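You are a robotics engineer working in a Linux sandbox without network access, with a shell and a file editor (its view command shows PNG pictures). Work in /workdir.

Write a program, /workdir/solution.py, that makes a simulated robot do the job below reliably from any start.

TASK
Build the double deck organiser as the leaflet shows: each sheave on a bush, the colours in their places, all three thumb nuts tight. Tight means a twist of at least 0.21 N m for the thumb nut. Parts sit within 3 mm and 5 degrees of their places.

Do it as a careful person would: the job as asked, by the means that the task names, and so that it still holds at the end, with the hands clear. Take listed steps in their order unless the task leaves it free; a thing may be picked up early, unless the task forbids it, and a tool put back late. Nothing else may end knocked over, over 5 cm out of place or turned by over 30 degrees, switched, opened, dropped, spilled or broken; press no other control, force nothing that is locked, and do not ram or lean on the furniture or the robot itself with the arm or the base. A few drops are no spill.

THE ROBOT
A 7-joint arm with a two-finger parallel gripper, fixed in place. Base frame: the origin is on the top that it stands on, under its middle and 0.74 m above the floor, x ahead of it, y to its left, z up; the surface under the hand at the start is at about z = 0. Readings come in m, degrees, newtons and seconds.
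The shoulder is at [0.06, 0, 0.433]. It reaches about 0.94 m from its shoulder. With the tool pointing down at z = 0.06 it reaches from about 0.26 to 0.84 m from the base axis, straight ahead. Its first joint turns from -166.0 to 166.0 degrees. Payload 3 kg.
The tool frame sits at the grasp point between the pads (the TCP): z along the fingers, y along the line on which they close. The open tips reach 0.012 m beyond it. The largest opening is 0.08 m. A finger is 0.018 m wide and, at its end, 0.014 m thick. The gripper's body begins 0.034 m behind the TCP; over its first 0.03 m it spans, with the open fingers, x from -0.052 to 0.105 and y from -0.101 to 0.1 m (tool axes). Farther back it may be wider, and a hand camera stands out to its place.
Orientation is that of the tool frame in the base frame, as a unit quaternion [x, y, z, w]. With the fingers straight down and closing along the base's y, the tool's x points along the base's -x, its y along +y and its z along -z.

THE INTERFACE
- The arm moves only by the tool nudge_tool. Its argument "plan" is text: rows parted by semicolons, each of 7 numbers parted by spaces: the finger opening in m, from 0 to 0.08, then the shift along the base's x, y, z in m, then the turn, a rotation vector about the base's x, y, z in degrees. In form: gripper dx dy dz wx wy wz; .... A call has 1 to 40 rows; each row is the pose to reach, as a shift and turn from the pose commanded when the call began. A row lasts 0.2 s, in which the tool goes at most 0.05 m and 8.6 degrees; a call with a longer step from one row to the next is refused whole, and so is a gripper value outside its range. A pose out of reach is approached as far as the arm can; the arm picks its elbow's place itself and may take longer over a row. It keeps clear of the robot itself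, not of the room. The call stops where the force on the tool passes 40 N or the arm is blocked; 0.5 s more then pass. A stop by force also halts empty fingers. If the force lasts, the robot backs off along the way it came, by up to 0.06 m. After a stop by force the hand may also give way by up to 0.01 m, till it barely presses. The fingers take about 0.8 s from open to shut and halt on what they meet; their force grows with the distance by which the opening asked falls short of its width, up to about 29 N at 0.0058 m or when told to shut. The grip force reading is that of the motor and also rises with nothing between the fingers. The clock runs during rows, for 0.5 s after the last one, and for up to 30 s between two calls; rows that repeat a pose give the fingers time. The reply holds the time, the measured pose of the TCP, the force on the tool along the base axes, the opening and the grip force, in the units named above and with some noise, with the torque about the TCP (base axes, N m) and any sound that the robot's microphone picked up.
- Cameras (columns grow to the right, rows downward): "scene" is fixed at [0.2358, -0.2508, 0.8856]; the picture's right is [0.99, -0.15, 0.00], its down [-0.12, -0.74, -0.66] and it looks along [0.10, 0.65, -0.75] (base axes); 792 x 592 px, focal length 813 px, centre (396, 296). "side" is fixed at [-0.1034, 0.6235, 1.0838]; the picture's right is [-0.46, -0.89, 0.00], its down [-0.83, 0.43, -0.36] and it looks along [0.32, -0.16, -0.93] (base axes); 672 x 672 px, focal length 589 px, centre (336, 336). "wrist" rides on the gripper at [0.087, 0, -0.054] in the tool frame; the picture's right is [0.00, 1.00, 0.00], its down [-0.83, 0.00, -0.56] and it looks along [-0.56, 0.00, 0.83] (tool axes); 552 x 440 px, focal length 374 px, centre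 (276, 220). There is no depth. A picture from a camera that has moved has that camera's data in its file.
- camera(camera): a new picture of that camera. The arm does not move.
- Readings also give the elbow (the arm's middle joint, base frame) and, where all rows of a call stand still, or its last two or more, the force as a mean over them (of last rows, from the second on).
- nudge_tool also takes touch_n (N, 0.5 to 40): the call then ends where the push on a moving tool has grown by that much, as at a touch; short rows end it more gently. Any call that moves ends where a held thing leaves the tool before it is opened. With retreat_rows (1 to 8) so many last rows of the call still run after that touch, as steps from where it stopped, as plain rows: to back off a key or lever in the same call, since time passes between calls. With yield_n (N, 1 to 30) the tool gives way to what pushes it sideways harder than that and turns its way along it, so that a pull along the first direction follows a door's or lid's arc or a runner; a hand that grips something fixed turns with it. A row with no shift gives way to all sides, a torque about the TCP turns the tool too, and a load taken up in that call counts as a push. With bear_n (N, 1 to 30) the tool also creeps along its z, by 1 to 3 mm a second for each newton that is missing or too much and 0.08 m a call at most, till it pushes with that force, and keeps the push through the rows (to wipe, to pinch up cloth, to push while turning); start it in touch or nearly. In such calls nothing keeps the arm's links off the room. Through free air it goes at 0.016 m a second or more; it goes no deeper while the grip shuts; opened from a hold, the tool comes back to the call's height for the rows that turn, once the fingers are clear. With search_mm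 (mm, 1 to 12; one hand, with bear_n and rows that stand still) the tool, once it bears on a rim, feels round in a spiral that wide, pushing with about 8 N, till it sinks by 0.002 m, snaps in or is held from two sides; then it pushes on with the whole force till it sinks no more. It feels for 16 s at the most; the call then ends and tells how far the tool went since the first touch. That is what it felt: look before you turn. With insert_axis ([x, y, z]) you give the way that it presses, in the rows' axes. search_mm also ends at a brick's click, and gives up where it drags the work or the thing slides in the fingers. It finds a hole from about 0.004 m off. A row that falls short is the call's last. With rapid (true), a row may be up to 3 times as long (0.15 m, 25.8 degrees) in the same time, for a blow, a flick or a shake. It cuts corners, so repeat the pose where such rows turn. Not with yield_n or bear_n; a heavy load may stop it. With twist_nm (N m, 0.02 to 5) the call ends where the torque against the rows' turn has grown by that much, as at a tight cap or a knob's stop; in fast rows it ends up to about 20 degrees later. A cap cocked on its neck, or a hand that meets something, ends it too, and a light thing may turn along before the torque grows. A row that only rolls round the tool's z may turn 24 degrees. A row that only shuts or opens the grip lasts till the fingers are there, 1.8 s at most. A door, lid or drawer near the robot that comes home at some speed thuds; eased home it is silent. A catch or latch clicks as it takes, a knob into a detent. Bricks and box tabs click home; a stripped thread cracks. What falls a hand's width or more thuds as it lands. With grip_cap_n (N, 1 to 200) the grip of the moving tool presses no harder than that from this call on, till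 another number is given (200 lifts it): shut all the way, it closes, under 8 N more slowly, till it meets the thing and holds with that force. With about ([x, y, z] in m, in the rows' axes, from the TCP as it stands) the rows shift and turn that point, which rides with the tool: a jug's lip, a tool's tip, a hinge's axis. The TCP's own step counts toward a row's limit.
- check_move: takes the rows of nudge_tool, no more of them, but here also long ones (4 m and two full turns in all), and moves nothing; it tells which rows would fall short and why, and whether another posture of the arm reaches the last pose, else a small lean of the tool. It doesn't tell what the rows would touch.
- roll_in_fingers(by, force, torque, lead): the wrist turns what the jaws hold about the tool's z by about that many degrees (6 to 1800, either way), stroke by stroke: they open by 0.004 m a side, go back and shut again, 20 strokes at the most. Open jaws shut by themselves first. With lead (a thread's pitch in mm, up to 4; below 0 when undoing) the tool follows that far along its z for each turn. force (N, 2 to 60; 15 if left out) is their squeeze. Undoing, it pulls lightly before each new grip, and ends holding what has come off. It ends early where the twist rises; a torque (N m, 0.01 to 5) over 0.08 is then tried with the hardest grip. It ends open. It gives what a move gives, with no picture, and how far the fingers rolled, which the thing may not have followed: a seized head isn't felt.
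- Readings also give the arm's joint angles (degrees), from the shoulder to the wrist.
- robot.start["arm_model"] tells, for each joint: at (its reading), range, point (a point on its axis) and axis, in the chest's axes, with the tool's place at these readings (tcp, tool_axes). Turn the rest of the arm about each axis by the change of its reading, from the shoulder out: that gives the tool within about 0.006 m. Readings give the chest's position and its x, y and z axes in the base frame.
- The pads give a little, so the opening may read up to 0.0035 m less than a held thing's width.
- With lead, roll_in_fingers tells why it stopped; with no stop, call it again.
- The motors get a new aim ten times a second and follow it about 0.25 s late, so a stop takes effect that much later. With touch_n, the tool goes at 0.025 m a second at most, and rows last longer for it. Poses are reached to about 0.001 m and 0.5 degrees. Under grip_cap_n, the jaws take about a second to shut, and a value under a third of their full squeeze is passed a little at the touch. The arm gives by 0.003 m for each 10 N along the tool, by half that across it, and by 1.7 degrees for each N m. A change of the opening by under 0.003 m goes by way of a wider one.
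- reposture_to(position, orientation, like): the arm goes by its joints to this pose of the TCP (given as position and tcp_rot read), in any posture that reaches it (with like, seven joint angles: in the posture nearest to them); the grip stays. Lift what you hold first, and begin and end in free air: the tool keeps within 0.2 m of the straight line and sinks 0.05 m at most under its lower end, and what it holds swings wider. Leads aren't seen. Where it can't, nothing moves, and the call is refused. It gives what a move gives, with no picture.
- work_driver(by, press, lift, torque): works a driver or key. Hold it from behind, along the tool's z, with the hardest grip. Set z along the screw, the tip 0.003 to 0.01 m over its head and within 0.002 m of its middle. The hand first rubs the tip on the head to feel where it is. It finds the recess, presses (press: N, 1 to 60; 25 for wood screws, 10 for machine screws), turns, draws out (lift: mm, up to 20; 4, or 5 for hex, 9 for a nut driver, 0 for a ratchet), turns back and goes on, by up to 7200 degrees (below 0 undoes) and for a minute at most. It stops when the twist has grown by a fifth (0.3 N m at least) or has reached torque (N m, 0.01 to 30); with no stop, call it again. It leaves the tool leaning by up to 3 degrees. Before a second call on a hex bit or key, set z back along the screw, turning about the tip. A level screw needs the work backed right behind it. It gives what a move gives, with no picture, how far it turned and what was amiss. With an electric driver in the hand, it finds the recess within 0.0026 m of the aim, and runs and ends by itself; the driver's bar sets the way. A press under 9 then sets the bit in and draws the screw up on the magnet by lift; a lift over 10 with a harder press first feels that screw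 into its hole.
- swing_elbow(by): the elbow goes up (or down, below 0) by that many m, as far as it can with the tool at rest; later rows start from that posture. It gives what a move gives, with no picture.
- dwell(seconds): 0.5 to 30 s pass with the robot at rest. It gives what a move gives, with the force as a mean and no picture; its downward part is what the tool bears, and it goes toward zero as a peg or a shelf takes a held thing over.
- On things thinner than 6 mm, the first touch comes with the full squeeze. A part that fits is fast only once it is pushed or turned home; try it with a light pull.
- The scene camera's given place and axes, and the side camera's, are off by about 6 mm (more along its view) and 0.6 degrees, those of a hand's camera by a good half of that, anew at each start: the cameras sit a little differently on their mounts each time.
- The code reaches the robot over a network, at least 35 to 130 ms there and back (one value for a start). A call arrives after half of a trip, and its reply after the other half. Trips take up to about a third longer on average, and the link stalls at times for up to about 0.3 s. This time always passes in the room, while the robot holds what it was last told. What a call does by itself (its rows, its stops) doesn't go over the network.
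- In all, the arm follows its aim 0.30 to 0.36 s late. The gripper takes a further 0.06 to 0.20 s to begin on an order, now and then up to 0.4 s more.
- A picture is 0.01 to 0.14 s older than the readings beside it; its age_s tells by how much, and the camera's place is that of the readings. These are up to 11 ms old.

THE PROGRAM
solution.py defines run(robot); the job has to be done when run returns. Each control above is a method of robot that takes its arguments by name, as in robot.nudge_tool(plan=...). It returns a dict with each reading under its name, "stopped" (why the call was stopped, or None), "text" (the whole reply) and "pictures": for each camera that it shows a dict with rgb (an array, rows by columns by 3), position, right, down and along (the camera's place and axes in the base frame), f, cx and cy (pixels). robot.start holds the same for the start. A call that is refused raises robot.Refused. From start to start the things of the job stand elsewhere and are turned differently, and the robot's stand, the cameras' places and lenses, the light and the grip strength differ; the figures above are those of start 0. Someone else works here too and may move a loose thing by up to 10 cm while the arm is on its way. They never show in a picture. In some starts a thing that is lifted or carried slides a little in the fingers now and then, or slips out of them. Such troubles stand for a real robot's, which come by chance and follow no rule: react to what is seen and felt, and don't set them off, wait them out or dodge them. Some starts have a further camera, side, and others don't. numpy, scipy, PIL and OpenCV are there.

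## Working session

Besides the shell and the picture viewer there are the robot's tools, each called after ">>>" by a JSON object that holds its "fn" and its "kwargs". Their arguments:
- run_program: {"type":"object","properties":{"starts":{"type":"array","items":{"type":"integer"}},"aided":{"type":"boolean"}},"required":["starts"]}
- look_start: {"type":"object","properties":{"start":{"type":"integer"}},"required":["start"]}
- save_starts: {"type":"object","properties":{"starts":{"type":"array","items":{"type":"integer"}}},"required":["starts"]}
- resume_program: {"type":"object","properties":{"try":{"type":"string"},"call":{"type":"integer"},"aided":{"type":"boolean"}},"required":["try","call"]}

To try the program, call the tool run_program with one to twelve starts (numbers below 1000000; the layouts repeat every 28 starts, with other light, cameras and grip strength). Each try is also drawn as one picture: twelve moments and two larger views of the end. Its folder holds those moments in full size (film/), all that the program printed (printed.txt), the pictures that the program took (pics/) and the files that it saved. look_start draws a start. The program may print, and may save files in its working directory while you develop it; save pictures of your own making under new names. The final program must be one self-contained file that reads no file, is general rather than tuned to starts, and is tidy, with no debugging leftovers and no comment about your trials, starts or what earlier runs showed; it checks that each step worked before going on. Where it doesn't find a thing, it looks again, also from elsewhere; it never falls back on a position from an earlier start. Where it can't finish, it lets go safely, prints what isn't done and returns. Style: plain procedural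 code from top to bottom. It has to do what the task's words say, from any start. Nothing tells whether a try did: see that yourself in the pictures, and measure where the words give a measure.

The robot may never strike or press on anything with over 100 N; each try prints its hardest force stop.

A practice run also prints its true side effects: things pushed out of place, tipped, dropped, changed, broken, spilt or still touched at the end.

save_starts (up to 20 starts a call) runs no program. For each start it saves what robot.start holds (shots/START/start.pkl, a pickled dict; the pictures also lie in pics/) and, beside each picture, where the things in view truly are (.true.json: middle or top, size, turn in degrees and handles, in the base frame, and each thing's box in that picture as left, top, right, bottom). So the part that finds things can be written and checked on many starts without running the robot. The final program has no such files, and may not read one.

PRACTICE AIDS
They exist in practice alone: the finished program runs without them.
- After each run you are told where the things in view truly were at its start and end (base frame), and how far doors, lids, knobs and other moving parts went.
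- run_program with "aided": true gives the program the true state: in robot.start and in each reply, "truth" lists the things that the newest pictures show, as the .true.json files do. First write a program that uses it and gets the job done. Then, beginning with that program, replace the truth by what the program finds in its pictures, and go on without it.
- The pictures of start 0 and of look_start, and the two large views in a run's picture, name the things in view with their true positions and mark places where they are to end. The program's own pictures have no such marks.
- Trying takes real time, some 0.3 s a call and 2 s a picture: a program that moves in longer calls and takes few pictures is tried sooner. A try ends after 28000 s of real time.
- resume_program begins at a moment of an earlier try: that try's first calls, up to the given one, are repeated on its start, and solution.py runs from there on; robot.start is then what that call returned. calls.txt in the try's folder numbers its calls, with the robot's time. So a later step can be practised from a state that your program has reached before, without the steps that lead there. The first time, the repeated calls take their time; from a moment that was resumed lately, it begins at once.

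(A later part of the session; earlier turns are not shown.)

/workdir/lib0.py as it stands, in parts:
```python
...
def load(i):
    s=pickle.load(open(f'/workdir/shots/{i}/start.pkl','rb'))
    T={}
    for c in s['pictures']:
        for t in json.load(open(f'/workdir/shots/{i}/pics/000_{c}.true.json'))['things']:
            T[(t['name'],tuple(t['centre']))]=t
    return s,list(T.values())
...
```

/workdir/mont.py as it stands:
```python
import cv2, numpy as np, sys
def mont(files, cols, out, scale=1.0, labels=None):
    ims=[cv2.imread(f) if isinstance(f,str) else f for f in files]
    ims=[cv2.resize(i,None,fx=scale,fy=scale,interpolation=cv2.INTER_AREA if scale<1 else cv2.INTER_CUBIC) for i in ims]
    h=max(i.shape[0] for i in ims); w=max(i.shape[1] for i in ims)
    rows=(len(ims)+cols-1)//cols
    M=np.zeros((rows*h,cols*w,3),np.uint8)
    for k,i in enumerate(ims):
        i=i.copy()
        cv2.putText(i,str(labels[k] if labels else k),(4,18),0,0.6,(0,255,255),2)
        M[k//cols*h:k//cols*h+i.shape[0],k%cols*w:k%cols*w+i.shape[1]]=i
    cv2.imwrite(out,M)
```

>>> {"fn": "run_program", "kwargs": {"starts": [0], "aided": true}}

```text
start 0: the program ran to its end; ended at 37 s after 38 calls; force stops 0; side effects: none; picture: runs/004_start0/film.png
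truly, at the start (base frame, m): axle bush middle [0.061, 0.574, 0.008], turned 21.0 degrees; red sheave middle [0.236, 0.342, 0.007], turned -104.0 degrees; axle bush middle [0.335, 0.692, 0.008], turned -141.0 degrees; white sheave middle [0.529, 0.153, 0.007], turned 35.0 degrees; axle bush middle [0.436, 0.439, 0.008], turned 156.0 degrees; green sheave middle [0.065, 0.437, 0.007], turned 167.0 degrees; middle plate middle [0.19, 0.501, 0.017], turned -90.0 degrees; axle bush middle [0.39, 0.678, 0.008], turned 3.0 degrees; yellow sheave middle [0.226, 0.195, 0.007], turned -13.0 degrees; axle bush middle [0.205, 0.664, 0.008], turned 20.0 degrees; blue sheave middle [0.337, 0.225, 0.007], turned 124.0 degrees; axle bush middle [0.396, 0.627, 0.008], turned -69.0 degrees; black sheave middle [0.14, 0.304, 0.007], turned -123.0 degrees; cover plate middle [0.264, 0.5, 0.017], turned -90.0 degrees; thumb nut middle [0.284, 0.668, 0.008], turned 70.0 degrees; thumb nut middle [0.413, 0.251, 0.008], turned -103.0 degrees
truly, at the end (base frame, m): axle bush middle [0.07, 0.655, 0.008], turned 18.0 degrees; red sheave middle [0.236, 0.342, 0.007], turned -104.0 degrees; axle bush middle [0.335, 0.692, 0.008], turned -141.0 degrees; white sheave middle [0.529, 0.153, 0.007], turned 35.0 degrees; axle bush middle [0.436, 0.439, 0.008], turned 156.0 degrees; green sheave middle [0.065, 0.437, 0.007], turned 167.0 degrees; middle plate middle [0.19, 0.501, 0.017], turned -90.0 degrees; axle bush middle [0.39, 0.678, 0.008], turned 3.0 degrees; yellow sheave middle [0.226, 0.195, 0.007], turned -13.0 degrees; axle bush middle [0.205, 0.664, 0.008], turned 20.0 degrees; blue sheave middle [0.337, 0.225, 0.007], turned 124.0 degrees; axle bush middle [0.396, 0.627,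 0.008], turned -69.0 degrees; black sheave middle [0.14, 0.304, 0.007], turned -123.0 degrees; cover plate middle [0.264, 0.5, 0.017], turned -90.0 degrees; thumb nut middle [0.284, 0.668, 0.008], turned 70.0 degrees; thumb nut middle [0.413, 0.251, 0.008], turned -103.0 degrees
d 0.0 degrees; no clear posture reaches the last pose from here)", 'would fall short': "row 2 (row 2: the arm would meet the robot's body; short by 0.172 m and 0.0 degrees; no clear posture reaches the last pose from here)", 'truth': [{'name': 'axle bush', 'centre': [0.07, 0.655, 0.008], 'size': [0.02, 0.02, 0.015], 'yaw': 18.0, 'tilt': 0, 'foot_top_z': [0.0, 0.015]}, {'name': 'red sheave', 'centre': [0.236, 0.342, 0.007], 'size': [0.05, 0.05, 0.014], 'yaw': -104.0, 'tilt': 0, 'foot_top_z': [0.0, 0.014]}, {'name': 'axle bush', 'centre': [0.335, 0.692, 0.008], 'size': [0.02, 0.02, 0.015], 'yaw': -141.0, 'tilt': 0, 'foot_top_z': [0.0, 0.015]}, {'name': 'white sheave', 'centre': [0.529, 0.153, 0.007], 'size': [0.05, 0.05, 0.014], 'yaw': 35.0, 'tilt': 0, 'foot_top_z': [0.0, 0.014]}, {'name': 'axle bush', 'centre': [0.436, 0.439, 0.008], 'size': [0.02, 0.02, 0.015], 'yaw': 156.0, 'tilt': 0, 'foot_top_z': [0.0, 0.015]}, {'name': 'green sheave', 'centre': [0.065, 0.437, 0.007], 'size': [0.05, 0.05, 0.014], 'yaw': 167.0, 'tilt': 0, 'foot_top_z': [0.0, 0.014]}, {'name': 'middle plate', 'centre': [0.19, 0.501, 0.017], 'size': [0.19, 0.04, 0.006], 'yaw': -90.0, 'tilt': 0, 'foot_top_z': [0.014, 0.02]}, {'name': 'axle bush', 'centre': [0.39, 0.678, 0.008], 'size': [0.02, 0.02, 0.015], 'yaw': 3.0, 'tilt': 0, 'foot_top_z': [0.0, 0.015]}, {'name': 'yellow sheave', 'centre': [0.226, 0.195, 0.007], 'size': [0.05, 0.05, 0.014], 'yaw': -13.0, 'tilt': 0, 'foot_top_z': [0.0, 0.014]}, {'name': 'axle bush', 'centre': [0.205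, 0.664, 0.008], 'size': [0.02, 0.02, 0.015], 'yaw': 20.0, 'tilt': 0, 'foot_top_z': [0.0, 0.015]}, {'name': 'blue sheave', 'centre': [0.337, 0.225, 0.007], 'size': [0.05, 0.05, 0.014], 'yaw': 124.0, 'tilt': 0, 'foot_top_z': [0.0, 0.014]}, {'name': 'axle bush', 'centre': [0.396, 0.627, 0.008], 'size': [0.02, 0.02, 0.015], 'yaw': -69.0, 'tilt': 0, 'foot_top_z': [0.0, 0.015]}, {'name': 'black sheave', 'centre': [0.14, 0.304, 0.007], 'size': [0.05, 0.05, 0.014], 'yaw': -123.0, 'tilt': 0, 'foot_top_z': [0.0, 0.014]}, {'name': 'cover plate', 'centre': [0.264, 0.5, 0.017], 'size': [0.19, 0.04, 0.006], 'yaw': -90.0, 'tilt': 0, 'foot_top_z': [0.014, 0.02]}, {'name': 'thumb nut', 'centre': [0.284, 0.668, 0.008], 'size': [0.028, 0.028, 0.015], 'yaw': 70.0, 'tilt': 0, 'foot_top_z': [0.0, 0.015]}, {'name': 'thumb nut', 'centre': [0.413, 0.251, 0.008], 'size': [0.028, 0.028, 0.015], 'yaw': -103.0, 'tilt': 0, 'foot_top_z': [0.0, 0.015]}], 'pictures': {}}
['Refused', 'start']
```

```bash
cd /workdir/runs/004_start0; ls . pics film; cut -c1-420 printed.txt | head -50; head -5 calls.txt | cut -c1-300
```

```text
.:
calls.txt
film
film.png
log.pkl
pics
printed.txt
solution.py

film:
00_0s.png
01_5s.png
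02_5s.png
03_10s.png
04_10s.png
05_15s.png
06_15s.png
07_21s.png
08_27s.png
09_32s.png
10_32s.png
11_37s.png

pics:
000_scene.json
000_scene.png
000_side.json
000_side.png
000_wrist.json
000_wrist.png
002_wrist.json
002_wrist.png
004_wrist.json
004_wrist.png
007_wrist.json
007_wrist.png
009_wrist.json
009_wrist.png
011_wrist.json
011_wrist.png
012_side.json
012_side.png
014_scene.json
014_scene.png
016_wrist.json
016_wrist.png
018_wrist.json
018_wrist.png
019_scene.json
019_scene.png
021_wrist.json
021_wrist.png
024_wrist.json
024_wrist.png
026_wrist.json
026_wrist.png
028_wrist.json
028_wrist.png
032_wrist.json
032_wrist.png
034_wrist.json
034_wrist.png
035_scene.json
035_scene.png
037_wrist.json
037_wrist.png
039_wrist.json
039_wrist.png
041_wrist.json
041_wrist.png
go [0.25 0.45 0.35] 1.08 [] clock: 2.6 | position: [0.2499, 0.4483, 0.3499] | tcp_rot: [-0.001, 1.0, 0.0, 0.0] | force: [0.6, 0.7, -0.3] | mean force: [0.6, 0.01, 0.34] | ft_torque: [0.01, -0.01, 0.0] | opening: 0.0799 | gripper_force: 0.1 | joint angles: [46.6, -4.4, 20.3, 136.4, 2.1, 47.8, 65.4] | elbow: [0.0728, 0.0569, 0.7543] | joints allow a turn about the tool's z of: [50.0, -270.0] | chest position: [0.0, 0.0
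pic 1.21 ['stopped', 'text', 'taken', 'truth', 'pictures']
go [0.33 0.45 0.2 ] 0.93 [] clock: 4.9 | position: [0.3317, 0.4512, 0.201] | tcp_rot: [-0.001, 1.0, 0.0, 0.0] | force: [0.0, 0.6, -0.4] | mean force: [0.4, 0.54, -0.37] | ft_torque: [0.02, 0.02, 0.02] | opening: 0.0799 | gripper_force: 0.0 | joint angles: [43.6, 19.8, 14.5, 131.9, -10.0, 29.3, 65.9] | elbow: [0.1773, 0.1401, 0.7055] | joints allow a turn about the tool's z of: [100.0, -310.0] | chest position: [0.0, 
pic 1.1 ['stopped', 'text', 'taken', 'truth', 'pictures']
go [0.37 0.45 0.13] 0.73 [] clock: 6.8 | position: [0.3696, 0.4508, 0.1281] | tcp_rot: [0.0, 1.0, 0.0, 0.0] | force: [-0.3, -0.8, -0.7] | mean force: [0.42, 0.56, -0.28] | ft_torque: [-0.02, 0.05, -0.01] | opening: 0.0799 | gripper_force: 0.0 | joint angles: [43.8, 32.3, 10.2, 125.6, -13.9, 23.1, 65.3] | elbow: [0.2219, 0.1731, 0.6577] | joints allow a turn about the tool's z of: [100.0, -310.0] | chest position: [0.
pic 0.83 ['stopped', 'text', 'taken', 'truth', 'pictures']
go [0.37 0.45 0.13] 0.62 [] clock: 8.3 | position: [0.3694, 0.45, 0.1304] | tcp_rot: [0.0, 1.0, 0.0, 0.0] | force: [-0.2, 0.0, 0.4] | mean force: [-0.19, -0.08, 0.06] | ft_torque: [-0.04, 0.01, 0.0] | opening: 0.02 | gripper_force: 0.0 | joint angles: [43.7, 31.9, 10.3, 125.8, -13.8, 23.3, 65.2] | elbow: [0.2214, 0.1736, 0.6588] | joints allow a turn about the tool's z of: [100.0, -310.0] | chest position: [0.0, 0.00
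pic 0.92 ['stopped', 'text', 'taken', 'truth', 'pictures']
go [0.37 0.45 0.13] 0.83 [] clock: 10.0 | position: [0.3704, 0.4499, 0.1302] | tcp_rot: [0.0, 1.0, 0.0, 0.0] | force: [0.1, -0.3, -0.9] | mean force: [-0.14, 0.17, 0.28] | ft_torque: [-0.01, -0.01, 0.01] | opening: 0.0 | gripper_force: 22.5 | joint angles: [43.7, 31.9, 10.3, 125.8, -13.8, 23.3, 65.1] | elbow: [0.2202, 0.1758, 0.6583] | joints allow a turn about the tool's z of: [100.0, -310.0] | chest position: [0.0,
pic 1.09 ['stopped', 'text', 'taken', 'truth', 'pictures']
pic 1.72 ['stopped', 'text', 'taken', 'truth', 'pictures']
pic 1.14 ['stopped', 'text', 'taken', 'truth', 'pictures']
go [0.33 0.45 0.13] 0.96 [] clock: 12.7 | position: [0.3296, 0.4495, 0.1304] | tcp_rot: [-0.381, 0.925, -0.001, 0.002] | force: [0.1, -0.3, 0.8] | mean force: [-0.27, -0.14, 0.17] | ft_torque: [0.0, 0.0, -0.02] | opening: 0.0799 | gripper_force: 0.1 | joint angles: [37.9, 31.0, 18.1, 129.7, -25.4, 22.4, 32.4] | elbow: [0.2248, 0.1597, 0.6647] | joints allow a turn about the tool's z of: [150.0, -270.0] | chest positi
pic 1.05 ['stopped', 'text', 'taken', 'truth', 'pictures']
go [0.33 0.45 0.13] 1.0 [] clock: 15.2 | position: [0.3293, 0.4506, 0.1298] | tcp_rot: [-0.706, 0.708, 0.0, 0.0] | force: [0.8, -0.1, -0.2] | mean force: [-0.19, -0.01, 0.29] | ft_torque: [-0.03, 0.02, 0.01] | opening: 0.0799 | gripper_force: 0.0 | joint angles: [28.9, 33.4, 26.3, 128.5, -35.2, 25.1, -5.9] | elbow: [0.2486, 0.146, 0.6571] | joints allow a turn about the tool's z of: [190.0, -220.0] | chest position: 
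pic 1.14 ['stopped', 'text', 'taken', 'truth', 'pictures']
pic 1.24 ['stopped', 'text', 'taken', 'truth', 'pictures']
go [0.25 0.5  0.13] 0.82 [] clock: 17.2 | position: [0.2497, 0.5004, 0.1302] | tcp_rot: [0.709, -0.705, 0.0, 0.0] | force: [-0.9, -0.3, 0.4] | mean force: [-0.67, 0.41, -0.09] | ft_torque: [0.01, -0.02, 0.01] | opening: 0.0799 | gripper_force: 0.0 | joint angles: [38.6, 34.6, 27.0, 126.5, -35.4, 26.4, 3.6] | elbow: [0.2247, 0.1776, 0.651] | joints allow a turn about the tool's z of: [180.0, -230.0] | chest position: 
pic 1.02 ['stopped', 'text', 'taken', 'truth', 'pictures']
go [0.25 0.5  0.13] 1.39 [] clock: 20.9 | position: [0.2504, 0.5003, 0.1297] | tcp_rot: [0.001, 1.0, 0.003, -0.002] | force: [-0.1, -0.2, -0.2] | mean force: [0.23, -0.19, 0.06] | ft_torque: [-0.04, 0.01, 0.01] | opening: 0.0799 | gripper_force: 0.0 | joint angles: [57.3, 30.8, 10.2, 128.3, -13.4, 21.5, 78.7] | elbow: [0.1743, 0.2029, 0.6635] | joints allow a turn about the tool's z of: [90.0, -320.0] | chest positio
pic 1.46 ['stopped', 'text', 'taken', 'truth', 'pictures']
go [0.236 0.342 0.1  ] 0.99 [] clock: 23.2 | position: [0.236, 0.3418, 0.1003] | tcp_rot: [0.001, 1.0, 0.0, -0.002] | force: [0.2, 0.7, -0.1] | mean force: [-0.08, -0.6, 0.33] | ft_torque: [0.04, -0.01, -0.01] | opening: 0.0799 | gripper_force: 0.1 | joint angles: [56.2, 24.0, 2.2, 153.9, -18.7, 2.3, 76.9] | elbow: [0.1712, 0.1706, 0.6882] | joints allow a turn about the tool's z of: [110.0, -330.0] | chest position:
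pic 1.17 ['stopped', 'text', 'taken', 'truth', 'pictures']
go [0.236 0.342 0.04 ] 0.84 [] clock: 24.9 | position: [0.2362, 0.3421, 0.0394] | tcp_rot: [0.001, 1.0, -0.001, 0.003] | force: [0.0, -0.4, 0.5] | mean force: [0.55, 0.32, -0.54] | ft_torque: [0.0, 0.01, 0.01] | opening: 0.0799 | gripper_force: 0.1 | joint angles: [62.8, 36.9, -3.6, 148.7, -18.3, -6.0, 78.2] | elbow: [0.1799, 0.225, 0.6347] | joints allow a turn about the tool's z of: [120.0, -330.0] | chest position
pic 1.09 ['stopped', 'text', 'taken', 'truth', 'pictures']
go [0.236 0.342 0.13 ] 0.89 [] clock: 26.8 | position: [0.2358, 0.3395, 0.1304] | tcp_rot: [-0.003, 1.0, 0.001, -0.001] | force: [-1.1, -0.5, -1.1] | mean force: [-0.31, 0.0, 0.32] | ft_torque: [-0.02, 0.02, -0.02] | opening: 0.0799 | gripper_force: 0.0 | joint angles: [52.4, 17.5, 6.3, 156.4, -16.1, 6.4, 74.1] | elbow: [0.1574, 0.1439, 0.7113] | joints allow a turn about the tool's z of: [100.0, -320.0] | chest posi
go [0.061 0.574 0.13 ] 1.74 [] clock: 29.5 | position: [0.0608, 0.5759, 0.1313] | tcp_rot: [-0.001, 1.0, -0.001, 0.0] | force: [0.6, -0.5, 0.3] | mean force: [-0.24, 0.48, 0.14] | ft_torque: [-0.02, 0.0, -0.04] | opening: 0.0799 | gripper_force: 0.1 | joint angles: [78.1, 35.0, 10.9, 119.5, -13.8, 26.9, 99.3] | elbow: [0.0947, 0.2466, 0.6476] | joints allow a turn about the tool's z of: [60.0, -340.0] | chest positio
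pic 1.05 ['stopped', 'text', 'taken', 'truth', 'pictures']
go [0.061 0.574 0.04 ] 0.83 [] clock: 31.4 | position: [0.0587, 0.575, 0.04] | tcp_rot: [0.003, 1.0, 0.0, 0.0] | force: [-1.2, 0.4, 0.5] | mean force: [0.1, 0.32, -0.29] | ft_torque: [-0.03, -0.02, 0.02] | opening: 0.0799 | gripper_force: 0.1 | joint angles: [81.5, 47.9, 7.0, 113.9, -15.9, 19.1, 101.6] | elbow: [0.0918, 0.2896, 0.5823] | joints allow a turn about the tool's z of: [70.0, -340.0] | chest position: [0.0
pic 0.98 ['stopped', 'text', 'taken', 'truth', 'pictures']
pic 1.53 ['stopped', 'text', 'taken', 'truth', 'pictures']
go [0.061 0.574 0.014] 0.91 [] clock: 33.0 | position: [0.0622, 0.5742, 0.0144] | tcp_rot: [-0.001, 1.0, 0.0, 0.0] | force: [-0.5, -0.3, 0.1] | mean force: [0.25, 0.16, -0.41] | ft_torque: [-0.02, 0.0, -0.01] | opening: 0.0401 | gripper_force: 0.0 | joint angles: [81.9, 51.7, 6.1, 111.8, -16.3, 17.3, 101.1] | elbow: [0.0953, 0.2964, 0.5638] | joints allow a turn about the tool's z of: [70.0, -340.0] | chest position:
pic 0.86 ['stopped', 'text', 'taken', 'truth', 'pictures']
go [0.061 0.574 0.014] 1.07 [] clock: 34.5 | position: [0.061, 0.5747, 0.0143] | tcp_rot: [-0.001, 1.0, 0.0, 0.0] | force: [0.5, 0.3, 0.9] | mean force: [0.58, 0.13, 1.8] | ft_torque: [-0.01, 0.02, -0.04] | opening: 0.0193 | gripper_force: 29.0 | joint angles: [82.0, 51.8, 6.1, 111.7, -16.3, 17.3, 101.2] | elbow: [0.0902, 0.2982, 0.5641] | joints allow a turn about the tool's z of: [70.0, -340.0] | chest position: [0
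pic 1.09 ['stopped', 'text', 'taken', 'truth', 'pictures']
go [0.061 0.574 0.1  ] 1.64 [] clock: 36.4 | position: [0.062, 0.5712, 0.0991] | tcp_rot: [-0.001, 1.0, 0.0, 0.0] | force: [-0.1, -0.9, 0.5] | mean force: [0.0, -0.45, 0.44] | ft_torque: [-0.01, 0.01, 0.0] | opening: 0.0 | gripper_force: 22.7 | joint angles: [79.6, 38.9, 8.9, 118.9, -14.2, 23.1, 99.5] | elbow: [0.0934, 0.2601, 0.6282] | joints allow a turn about the tool's z of: [60.0, -340.0] | chest position: [0.0,
pic 1.11 ['stopped', 'text', 'taken', 'truth', 'pictures']
{'stopped': None, 'text': "would fall short: row 2 (row 2: the arm would meet the robot's body; short by 0.172 m and 0.0 degrees; no clear posture reaches the last pose from here)", 'would fall short': "row 2 (row 2: the arm would meet the robot's body; short by 0.172 m and 0.0 degrees; no clear posture reaches the last pose from here)", 'truth': [{'name': 'axle bush', 'centre': [0.07, 0.655, 0.008], 'size': [0.02, 0
['Refused', 'start']
1 2.6 s nudge_tool
2 2.7 s camera
3 4.9 s nudge_tool
4 5.0 s camera
5 6.8 s nudge_tool
```

View /workdir/runs/004_start0/film.png

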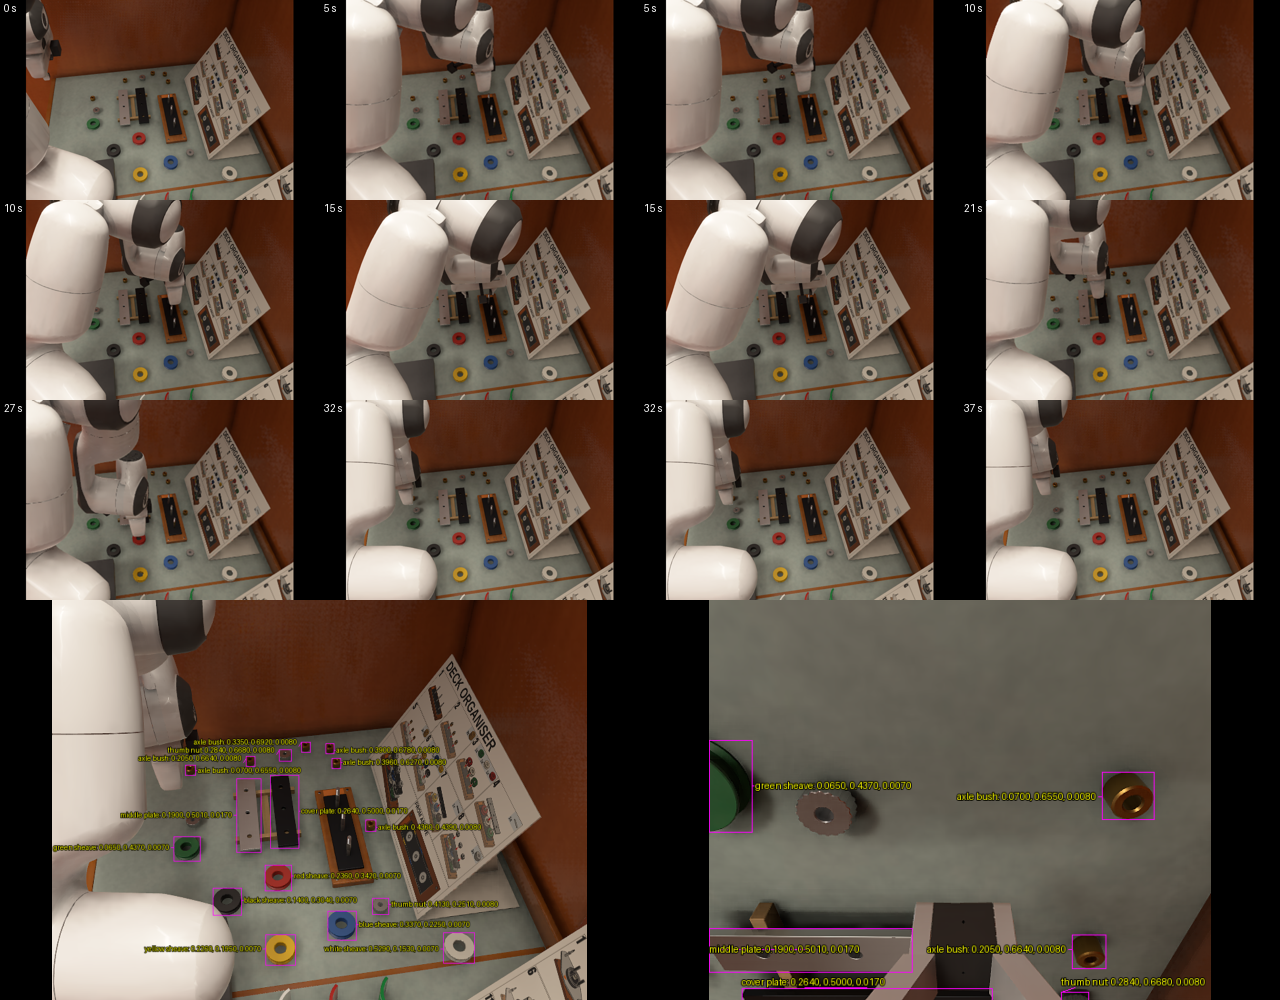

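```bash
cd /workdir; python3 -c "
from mont import *
import glob
f=sorted(glob.glob('runs/004_start0/pics/*wrist.png'))[1:]
mont(f[:9],3,'v/a.png',1.1,[x[-13:-10] for x in f[:9]]); mont(f[9:],3,'v/b.png',1.1,[x[-13:-10] for x in f[9:]])
"; sed -n 1p runs/004_start0/printed.txt; python3 -c "
import pickle
L=pickle.load(open('runs/004_start0/log.pkl','rb'))
print(L[0]['text'],L[0]['taken'])
for r in L: print([t['centre'] for t in r['truth'] if t['name']=='axle bush' and t['centre'][0]<0.1])
"
```

```text
go [0.25 0.45 0.35] 1.08 [] clock: 2.6 | position: [0.2499, 0.4483, 0.3499] | tcp_rot: [-0.001, 1.0, 0.0, 0.0] | force: [0.6, 0.7, -0.3] | mean force: [0.6, 0.01, 0.34] | ft_torque: [0.01, -0.01, 0.0] | opening: 0.0799 | gripper_force: 0.1 | joint angles: [46.6, -4.4, 20.3, 136.4, 2.1, 47.8, 65.4] | elbow: [0.0728, 0.0569, 0.7543] | joints allow a turn about the tool's z of: [50.0, -270.0] | chest position: [0.0, 0.0001, 0.4328] | chest axes: [[1.0, 0.0, 0.0], [0.0, 1.0, 0.0], [0.0, 0.0, 1.0]]
taken 
[[0.061, 0.574, 0.008]]
[[0.061, 0.574, 0.008]]
[[0.061, 0.574, 0.008]]
[[0.061, 0.574, 0.008]]
[[0.061, 0.574, 0.008]]
[[0.061, 0.574, 0.008]]
[[0.061, 0.574, 0.008]]
[[0.061, 0.574, 0.008]]
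[[0.061, 0.574, 0.008]]
[[0.061, 0.574, 0.008]]
[[0.061, 0.574, 0.008]]
[[0.061, 0.574, 0.008]]
[[0.061, 0.574, 0.008]]
[[0.061, 0.574, 0.008]]
[[0.061, 0.574, 0.008]]
[[0.061, 0.574, 0.008]]
[[0.061, 0.574, 0.008]]
[[0.061, 0.574, 0.008]]
[[0.06, 0.575, 0.008]]
[[0.07, 0.655, 0.008]]
```

View /workdir/v/a.png

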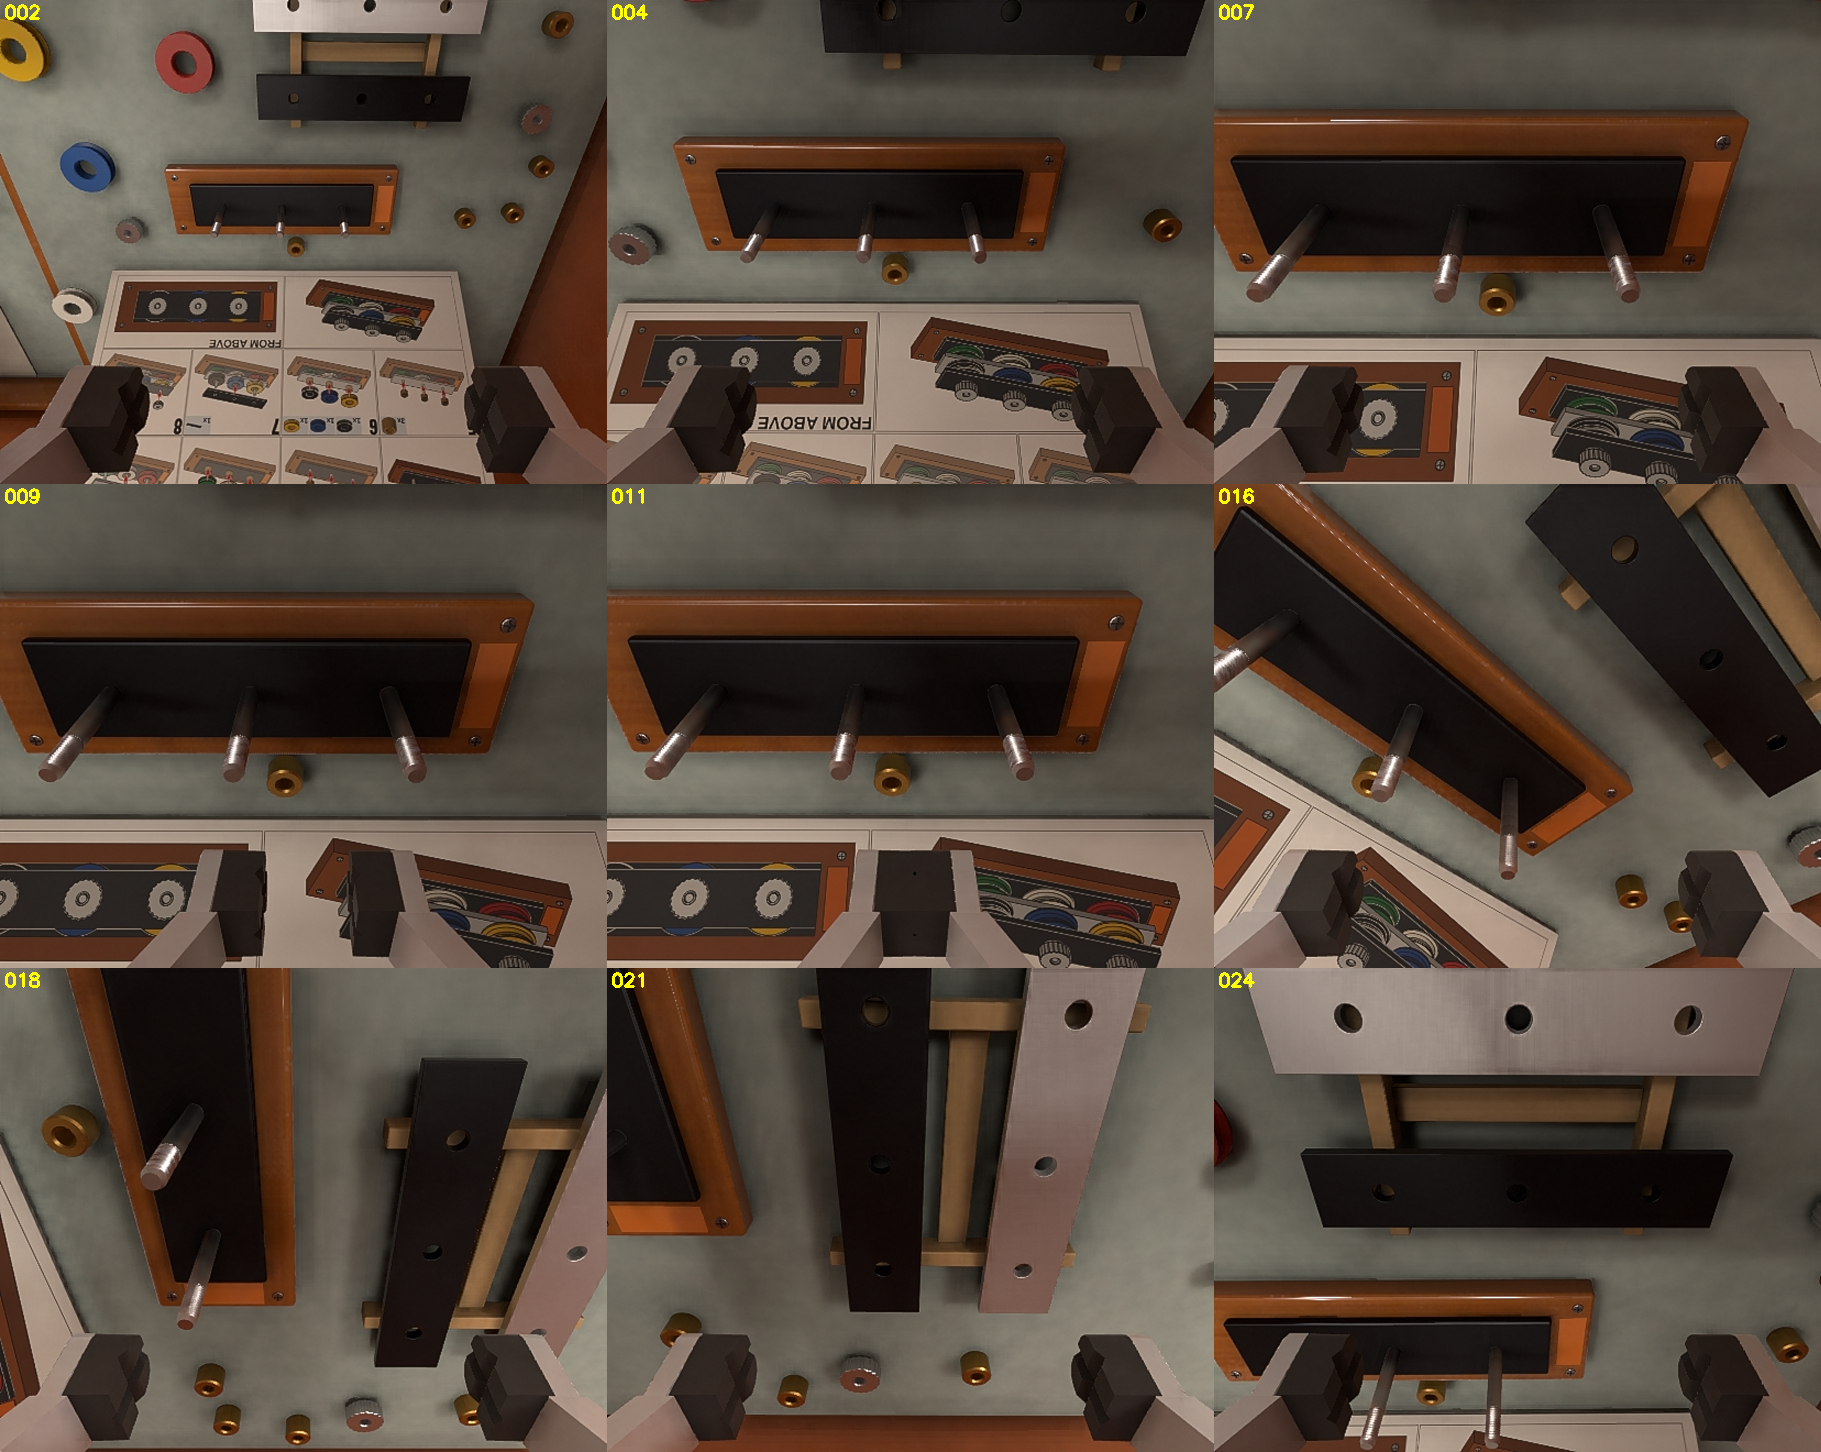

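View /workdir/v/b.png

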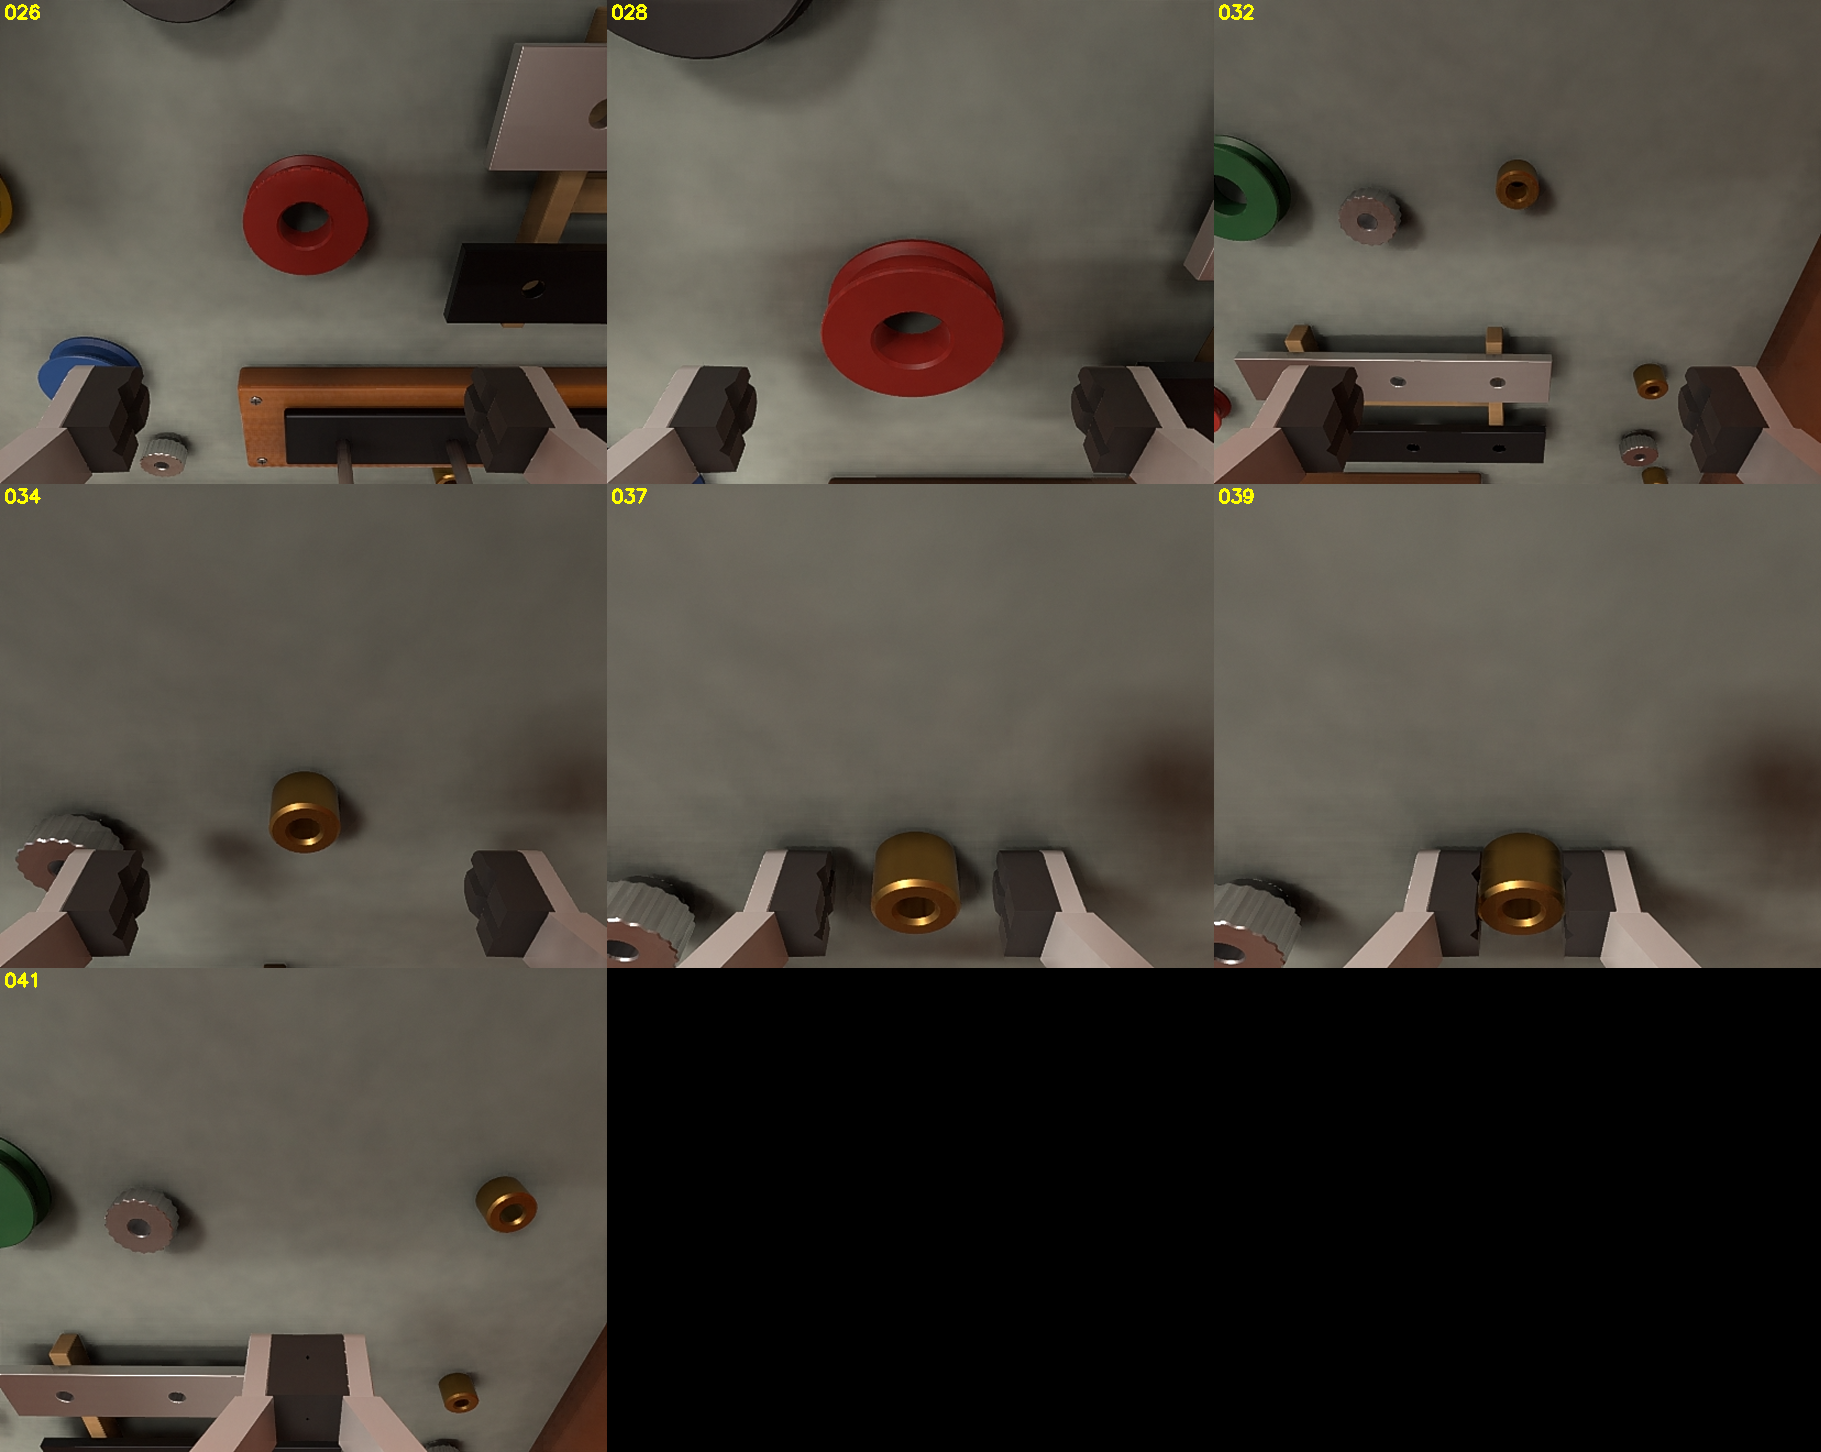

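```bash
cd /workdir; grep -n "^go" runs/004_start0/printed.txt | tail -2; cat runs/004_start0/calls.txt | tail -5; python3 -c "
import cv2
a=cv2.imread('runs/004_start0/pics/037_wrist.png')[290:440,130:430]; b=cv2.imread('runs/004_start0/pics/028_wrist.png')[300:440,0:300]; c=cv2.imread('runs/004_start0/pics/007_wrist.png')[150:300,150:450]
import numpy as np
M=np.vstack([a,b,c]); M=(255*(M/255)**0.6).astype(np.uint8)
cv2.imwrite('v/a.png',cv2.resize(M,None,fx=3.5,fy=3.5,interpolation=cv2.INTER_CUBIC))
"
```

```text
34:go [0.061 0.574 0.014] 1.07 [] clock: 34.5 | position: [0.061, 0.5747, 0.0143] | tcp_rot: [-0.001, 1.0, 0.0, 0.0] | force: [0.5, 0.3, 0.9] | mean force: [0.58, 0.13, 1.8] | ft_torque: [-0.01, 0.02, -0.04] | opening: 0.0193 | gripper_force: 29.0 | joint angles: [82.0, 51.8, 6.1, 111.7, -16.3, 17.3, 101.2] | elbow: [0.0902, 0.2982, 0.5641] | joints allow a turn about the tool's z of: [70.0, -340.0] | chest position: [0.0, 0.0001, 0.4328] | chest axes: [[1.0, 0.0, 0.0], [0.0, 1.0, 0.0], [0.0, 0.0, 1.0]]
36:go [0.061 0.574 0.1  ] 1.64 [] clock: 36.4 | position: [0.062, 0.5712, 0.0991] | tcp_rot: [-0.001, 1.0, 0.0, 0.0] | force: [-0.1, -0.9, 0.5] | mean force: [0.0, -0.45, 0.44] | ft_torque: [-0.01, 0.01, 0.0] | opening: 0.0 | gripper_force: 22.7 | joint angles: [79.6, 38.9, 8.9, 118.9, -14.2, 23.1, 99.5] | elbow: [0.0934, 0.2601, 0.6282] | joints allow a turn about the tool's z of: [60.0, -340.0] | chest position: [0.0, 0.0001, 0.4328] | chest axes: [[1.0, 0.0, 0.0], [0.0, 1.0, 0.0], [0.0, 0.0, 1.0]]
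34 34.5 s nudge_tool
35 34.6 s camera
36 36.4 s nudge_tool
37 36.5 s camera
38 36.6 s check_move
```

View /workdir/v/a.png

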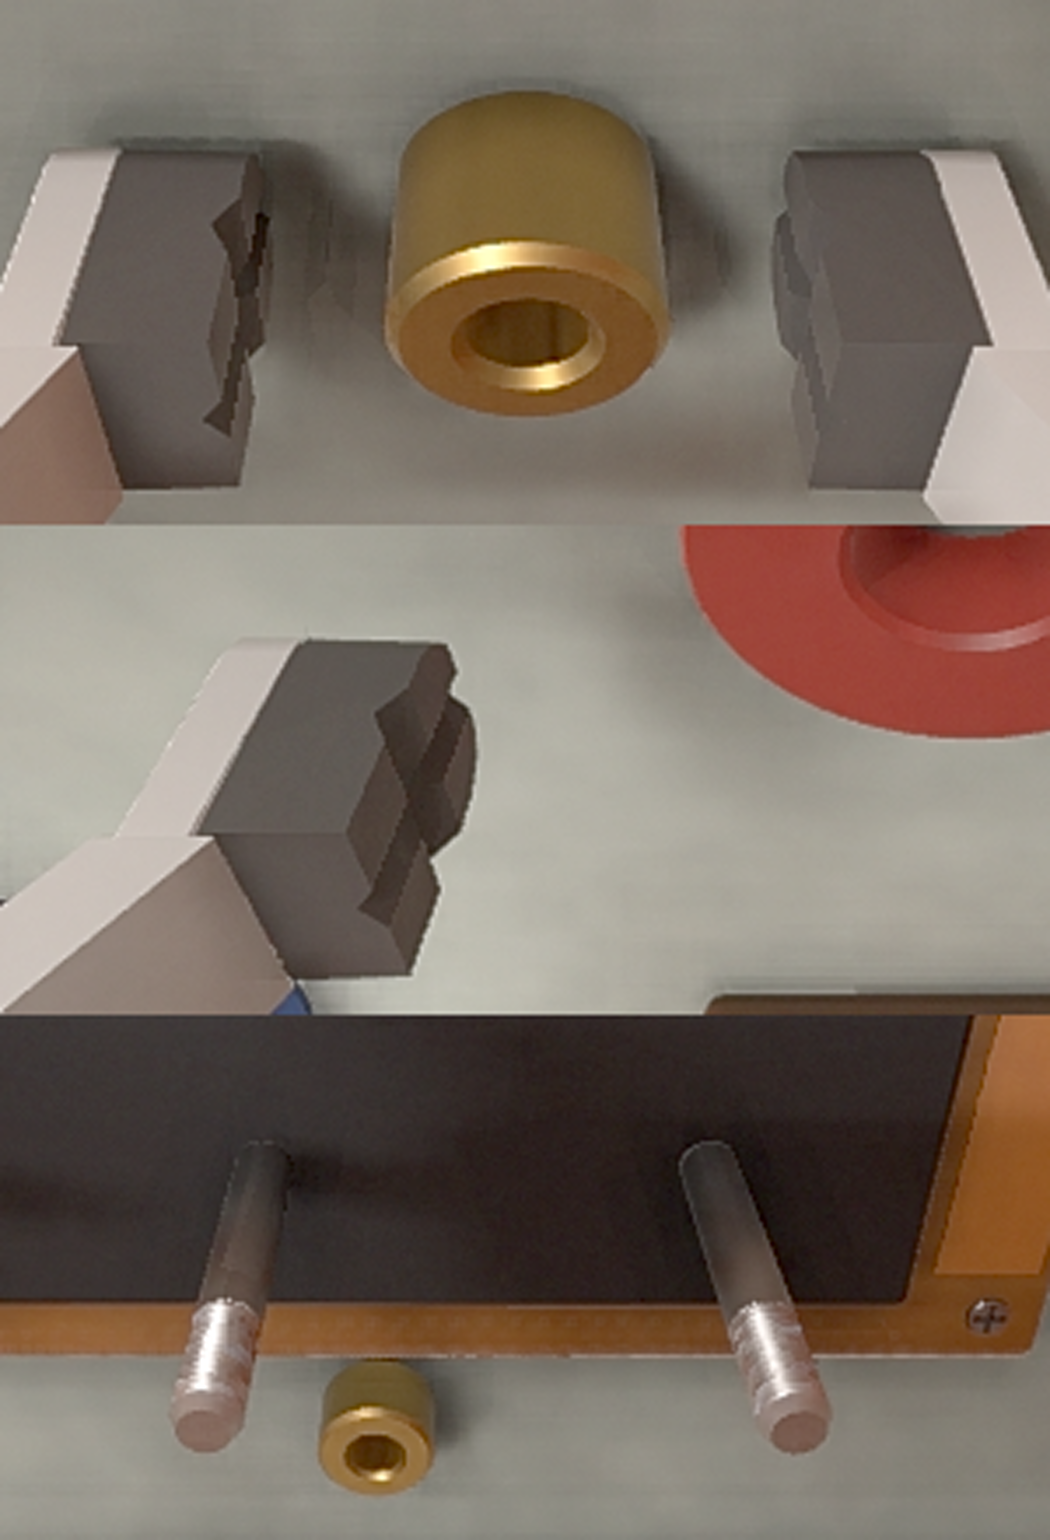

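```bash
cd /workdir; cat > solution.py <<'E'
import numpy as np, time, pickle
from scipy.spatial.transform import Rotation as Rot
def run(robot):
    st={'r':robot.start}
    def down(yaw): return Rot.from_euler('z',yaw,degrees=True)*Rot.from_quat([0,1,0,0])
    def go(p,R,g=0.08,step=0.04,hold=2,**k):
        r=st['r']; d=np.array(p)-r['position']; w=(R*Rot.from_quat(r['tcp_rot']).inv()).as_rotvec(degrees=True)
        n=int(max(1,np.ceil(np.linalg.norm(d)/step),np.ceil(np.linalg.norm(w)/8)))
        rows=[f"{g} "+" ".join(f"{v:.5f}" for v in np.r_[d,w]*min(1,(i+1)/n)) for i in range(n+hold)]
        t=time.time(); r=st['r']=robot.nudge_tool(plan=";".join(rows),**k)
        near=sorted(r['truth'],key=lambda t:np.hypot(*(np.array(t['centre'][:2])-p[:2])))[0]
        print('go',np.round(p,4),r['clock'],r['position'],r['opening'],r['gripper_force'],r['force'],r['stopped'],{k:v for k,v in r.items() if k not in robot.start and k not in ('mean force',"joints allow a turn about the tool's z of")},near['name'],near['centre'],near['tilt'])
    def pic(c='wrist'):
        r=robot.camera(camera=c)
    go([0.061,0.574,0.13],down(0))
    for (x,y,o) in [(0.061,0.574,0.04),(0.205,0.664,0.04),(0.065,0.437,0.075),(0.284,0.668,0.05),(0.236,0.342,0.075),(0.14,0.304,0.075)]:
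        yaw=0 if y<0.65 else 90
        go([x,y,0.13],down(yaw),o)
        go([x,y,0.03],down(yaw),o)
        go([x,y,0.014],down(yaw),o)
        go([x,y,0.014],down(yaw),0,hold=4)
        for z in [0.02,0.03,0.05,0.08,0.13]:
            go([x,y,z],down(yaw),0,step=0.02)
        pic()
        go([x,y,0.03],down(yaw),0)
        go([x,y,0.015],down(yaw),0)
        go([x,y,0.015],down(yaw),o)
        go([x,y,0.13],down(yaw),o)
E
```

```text
(no output)
```

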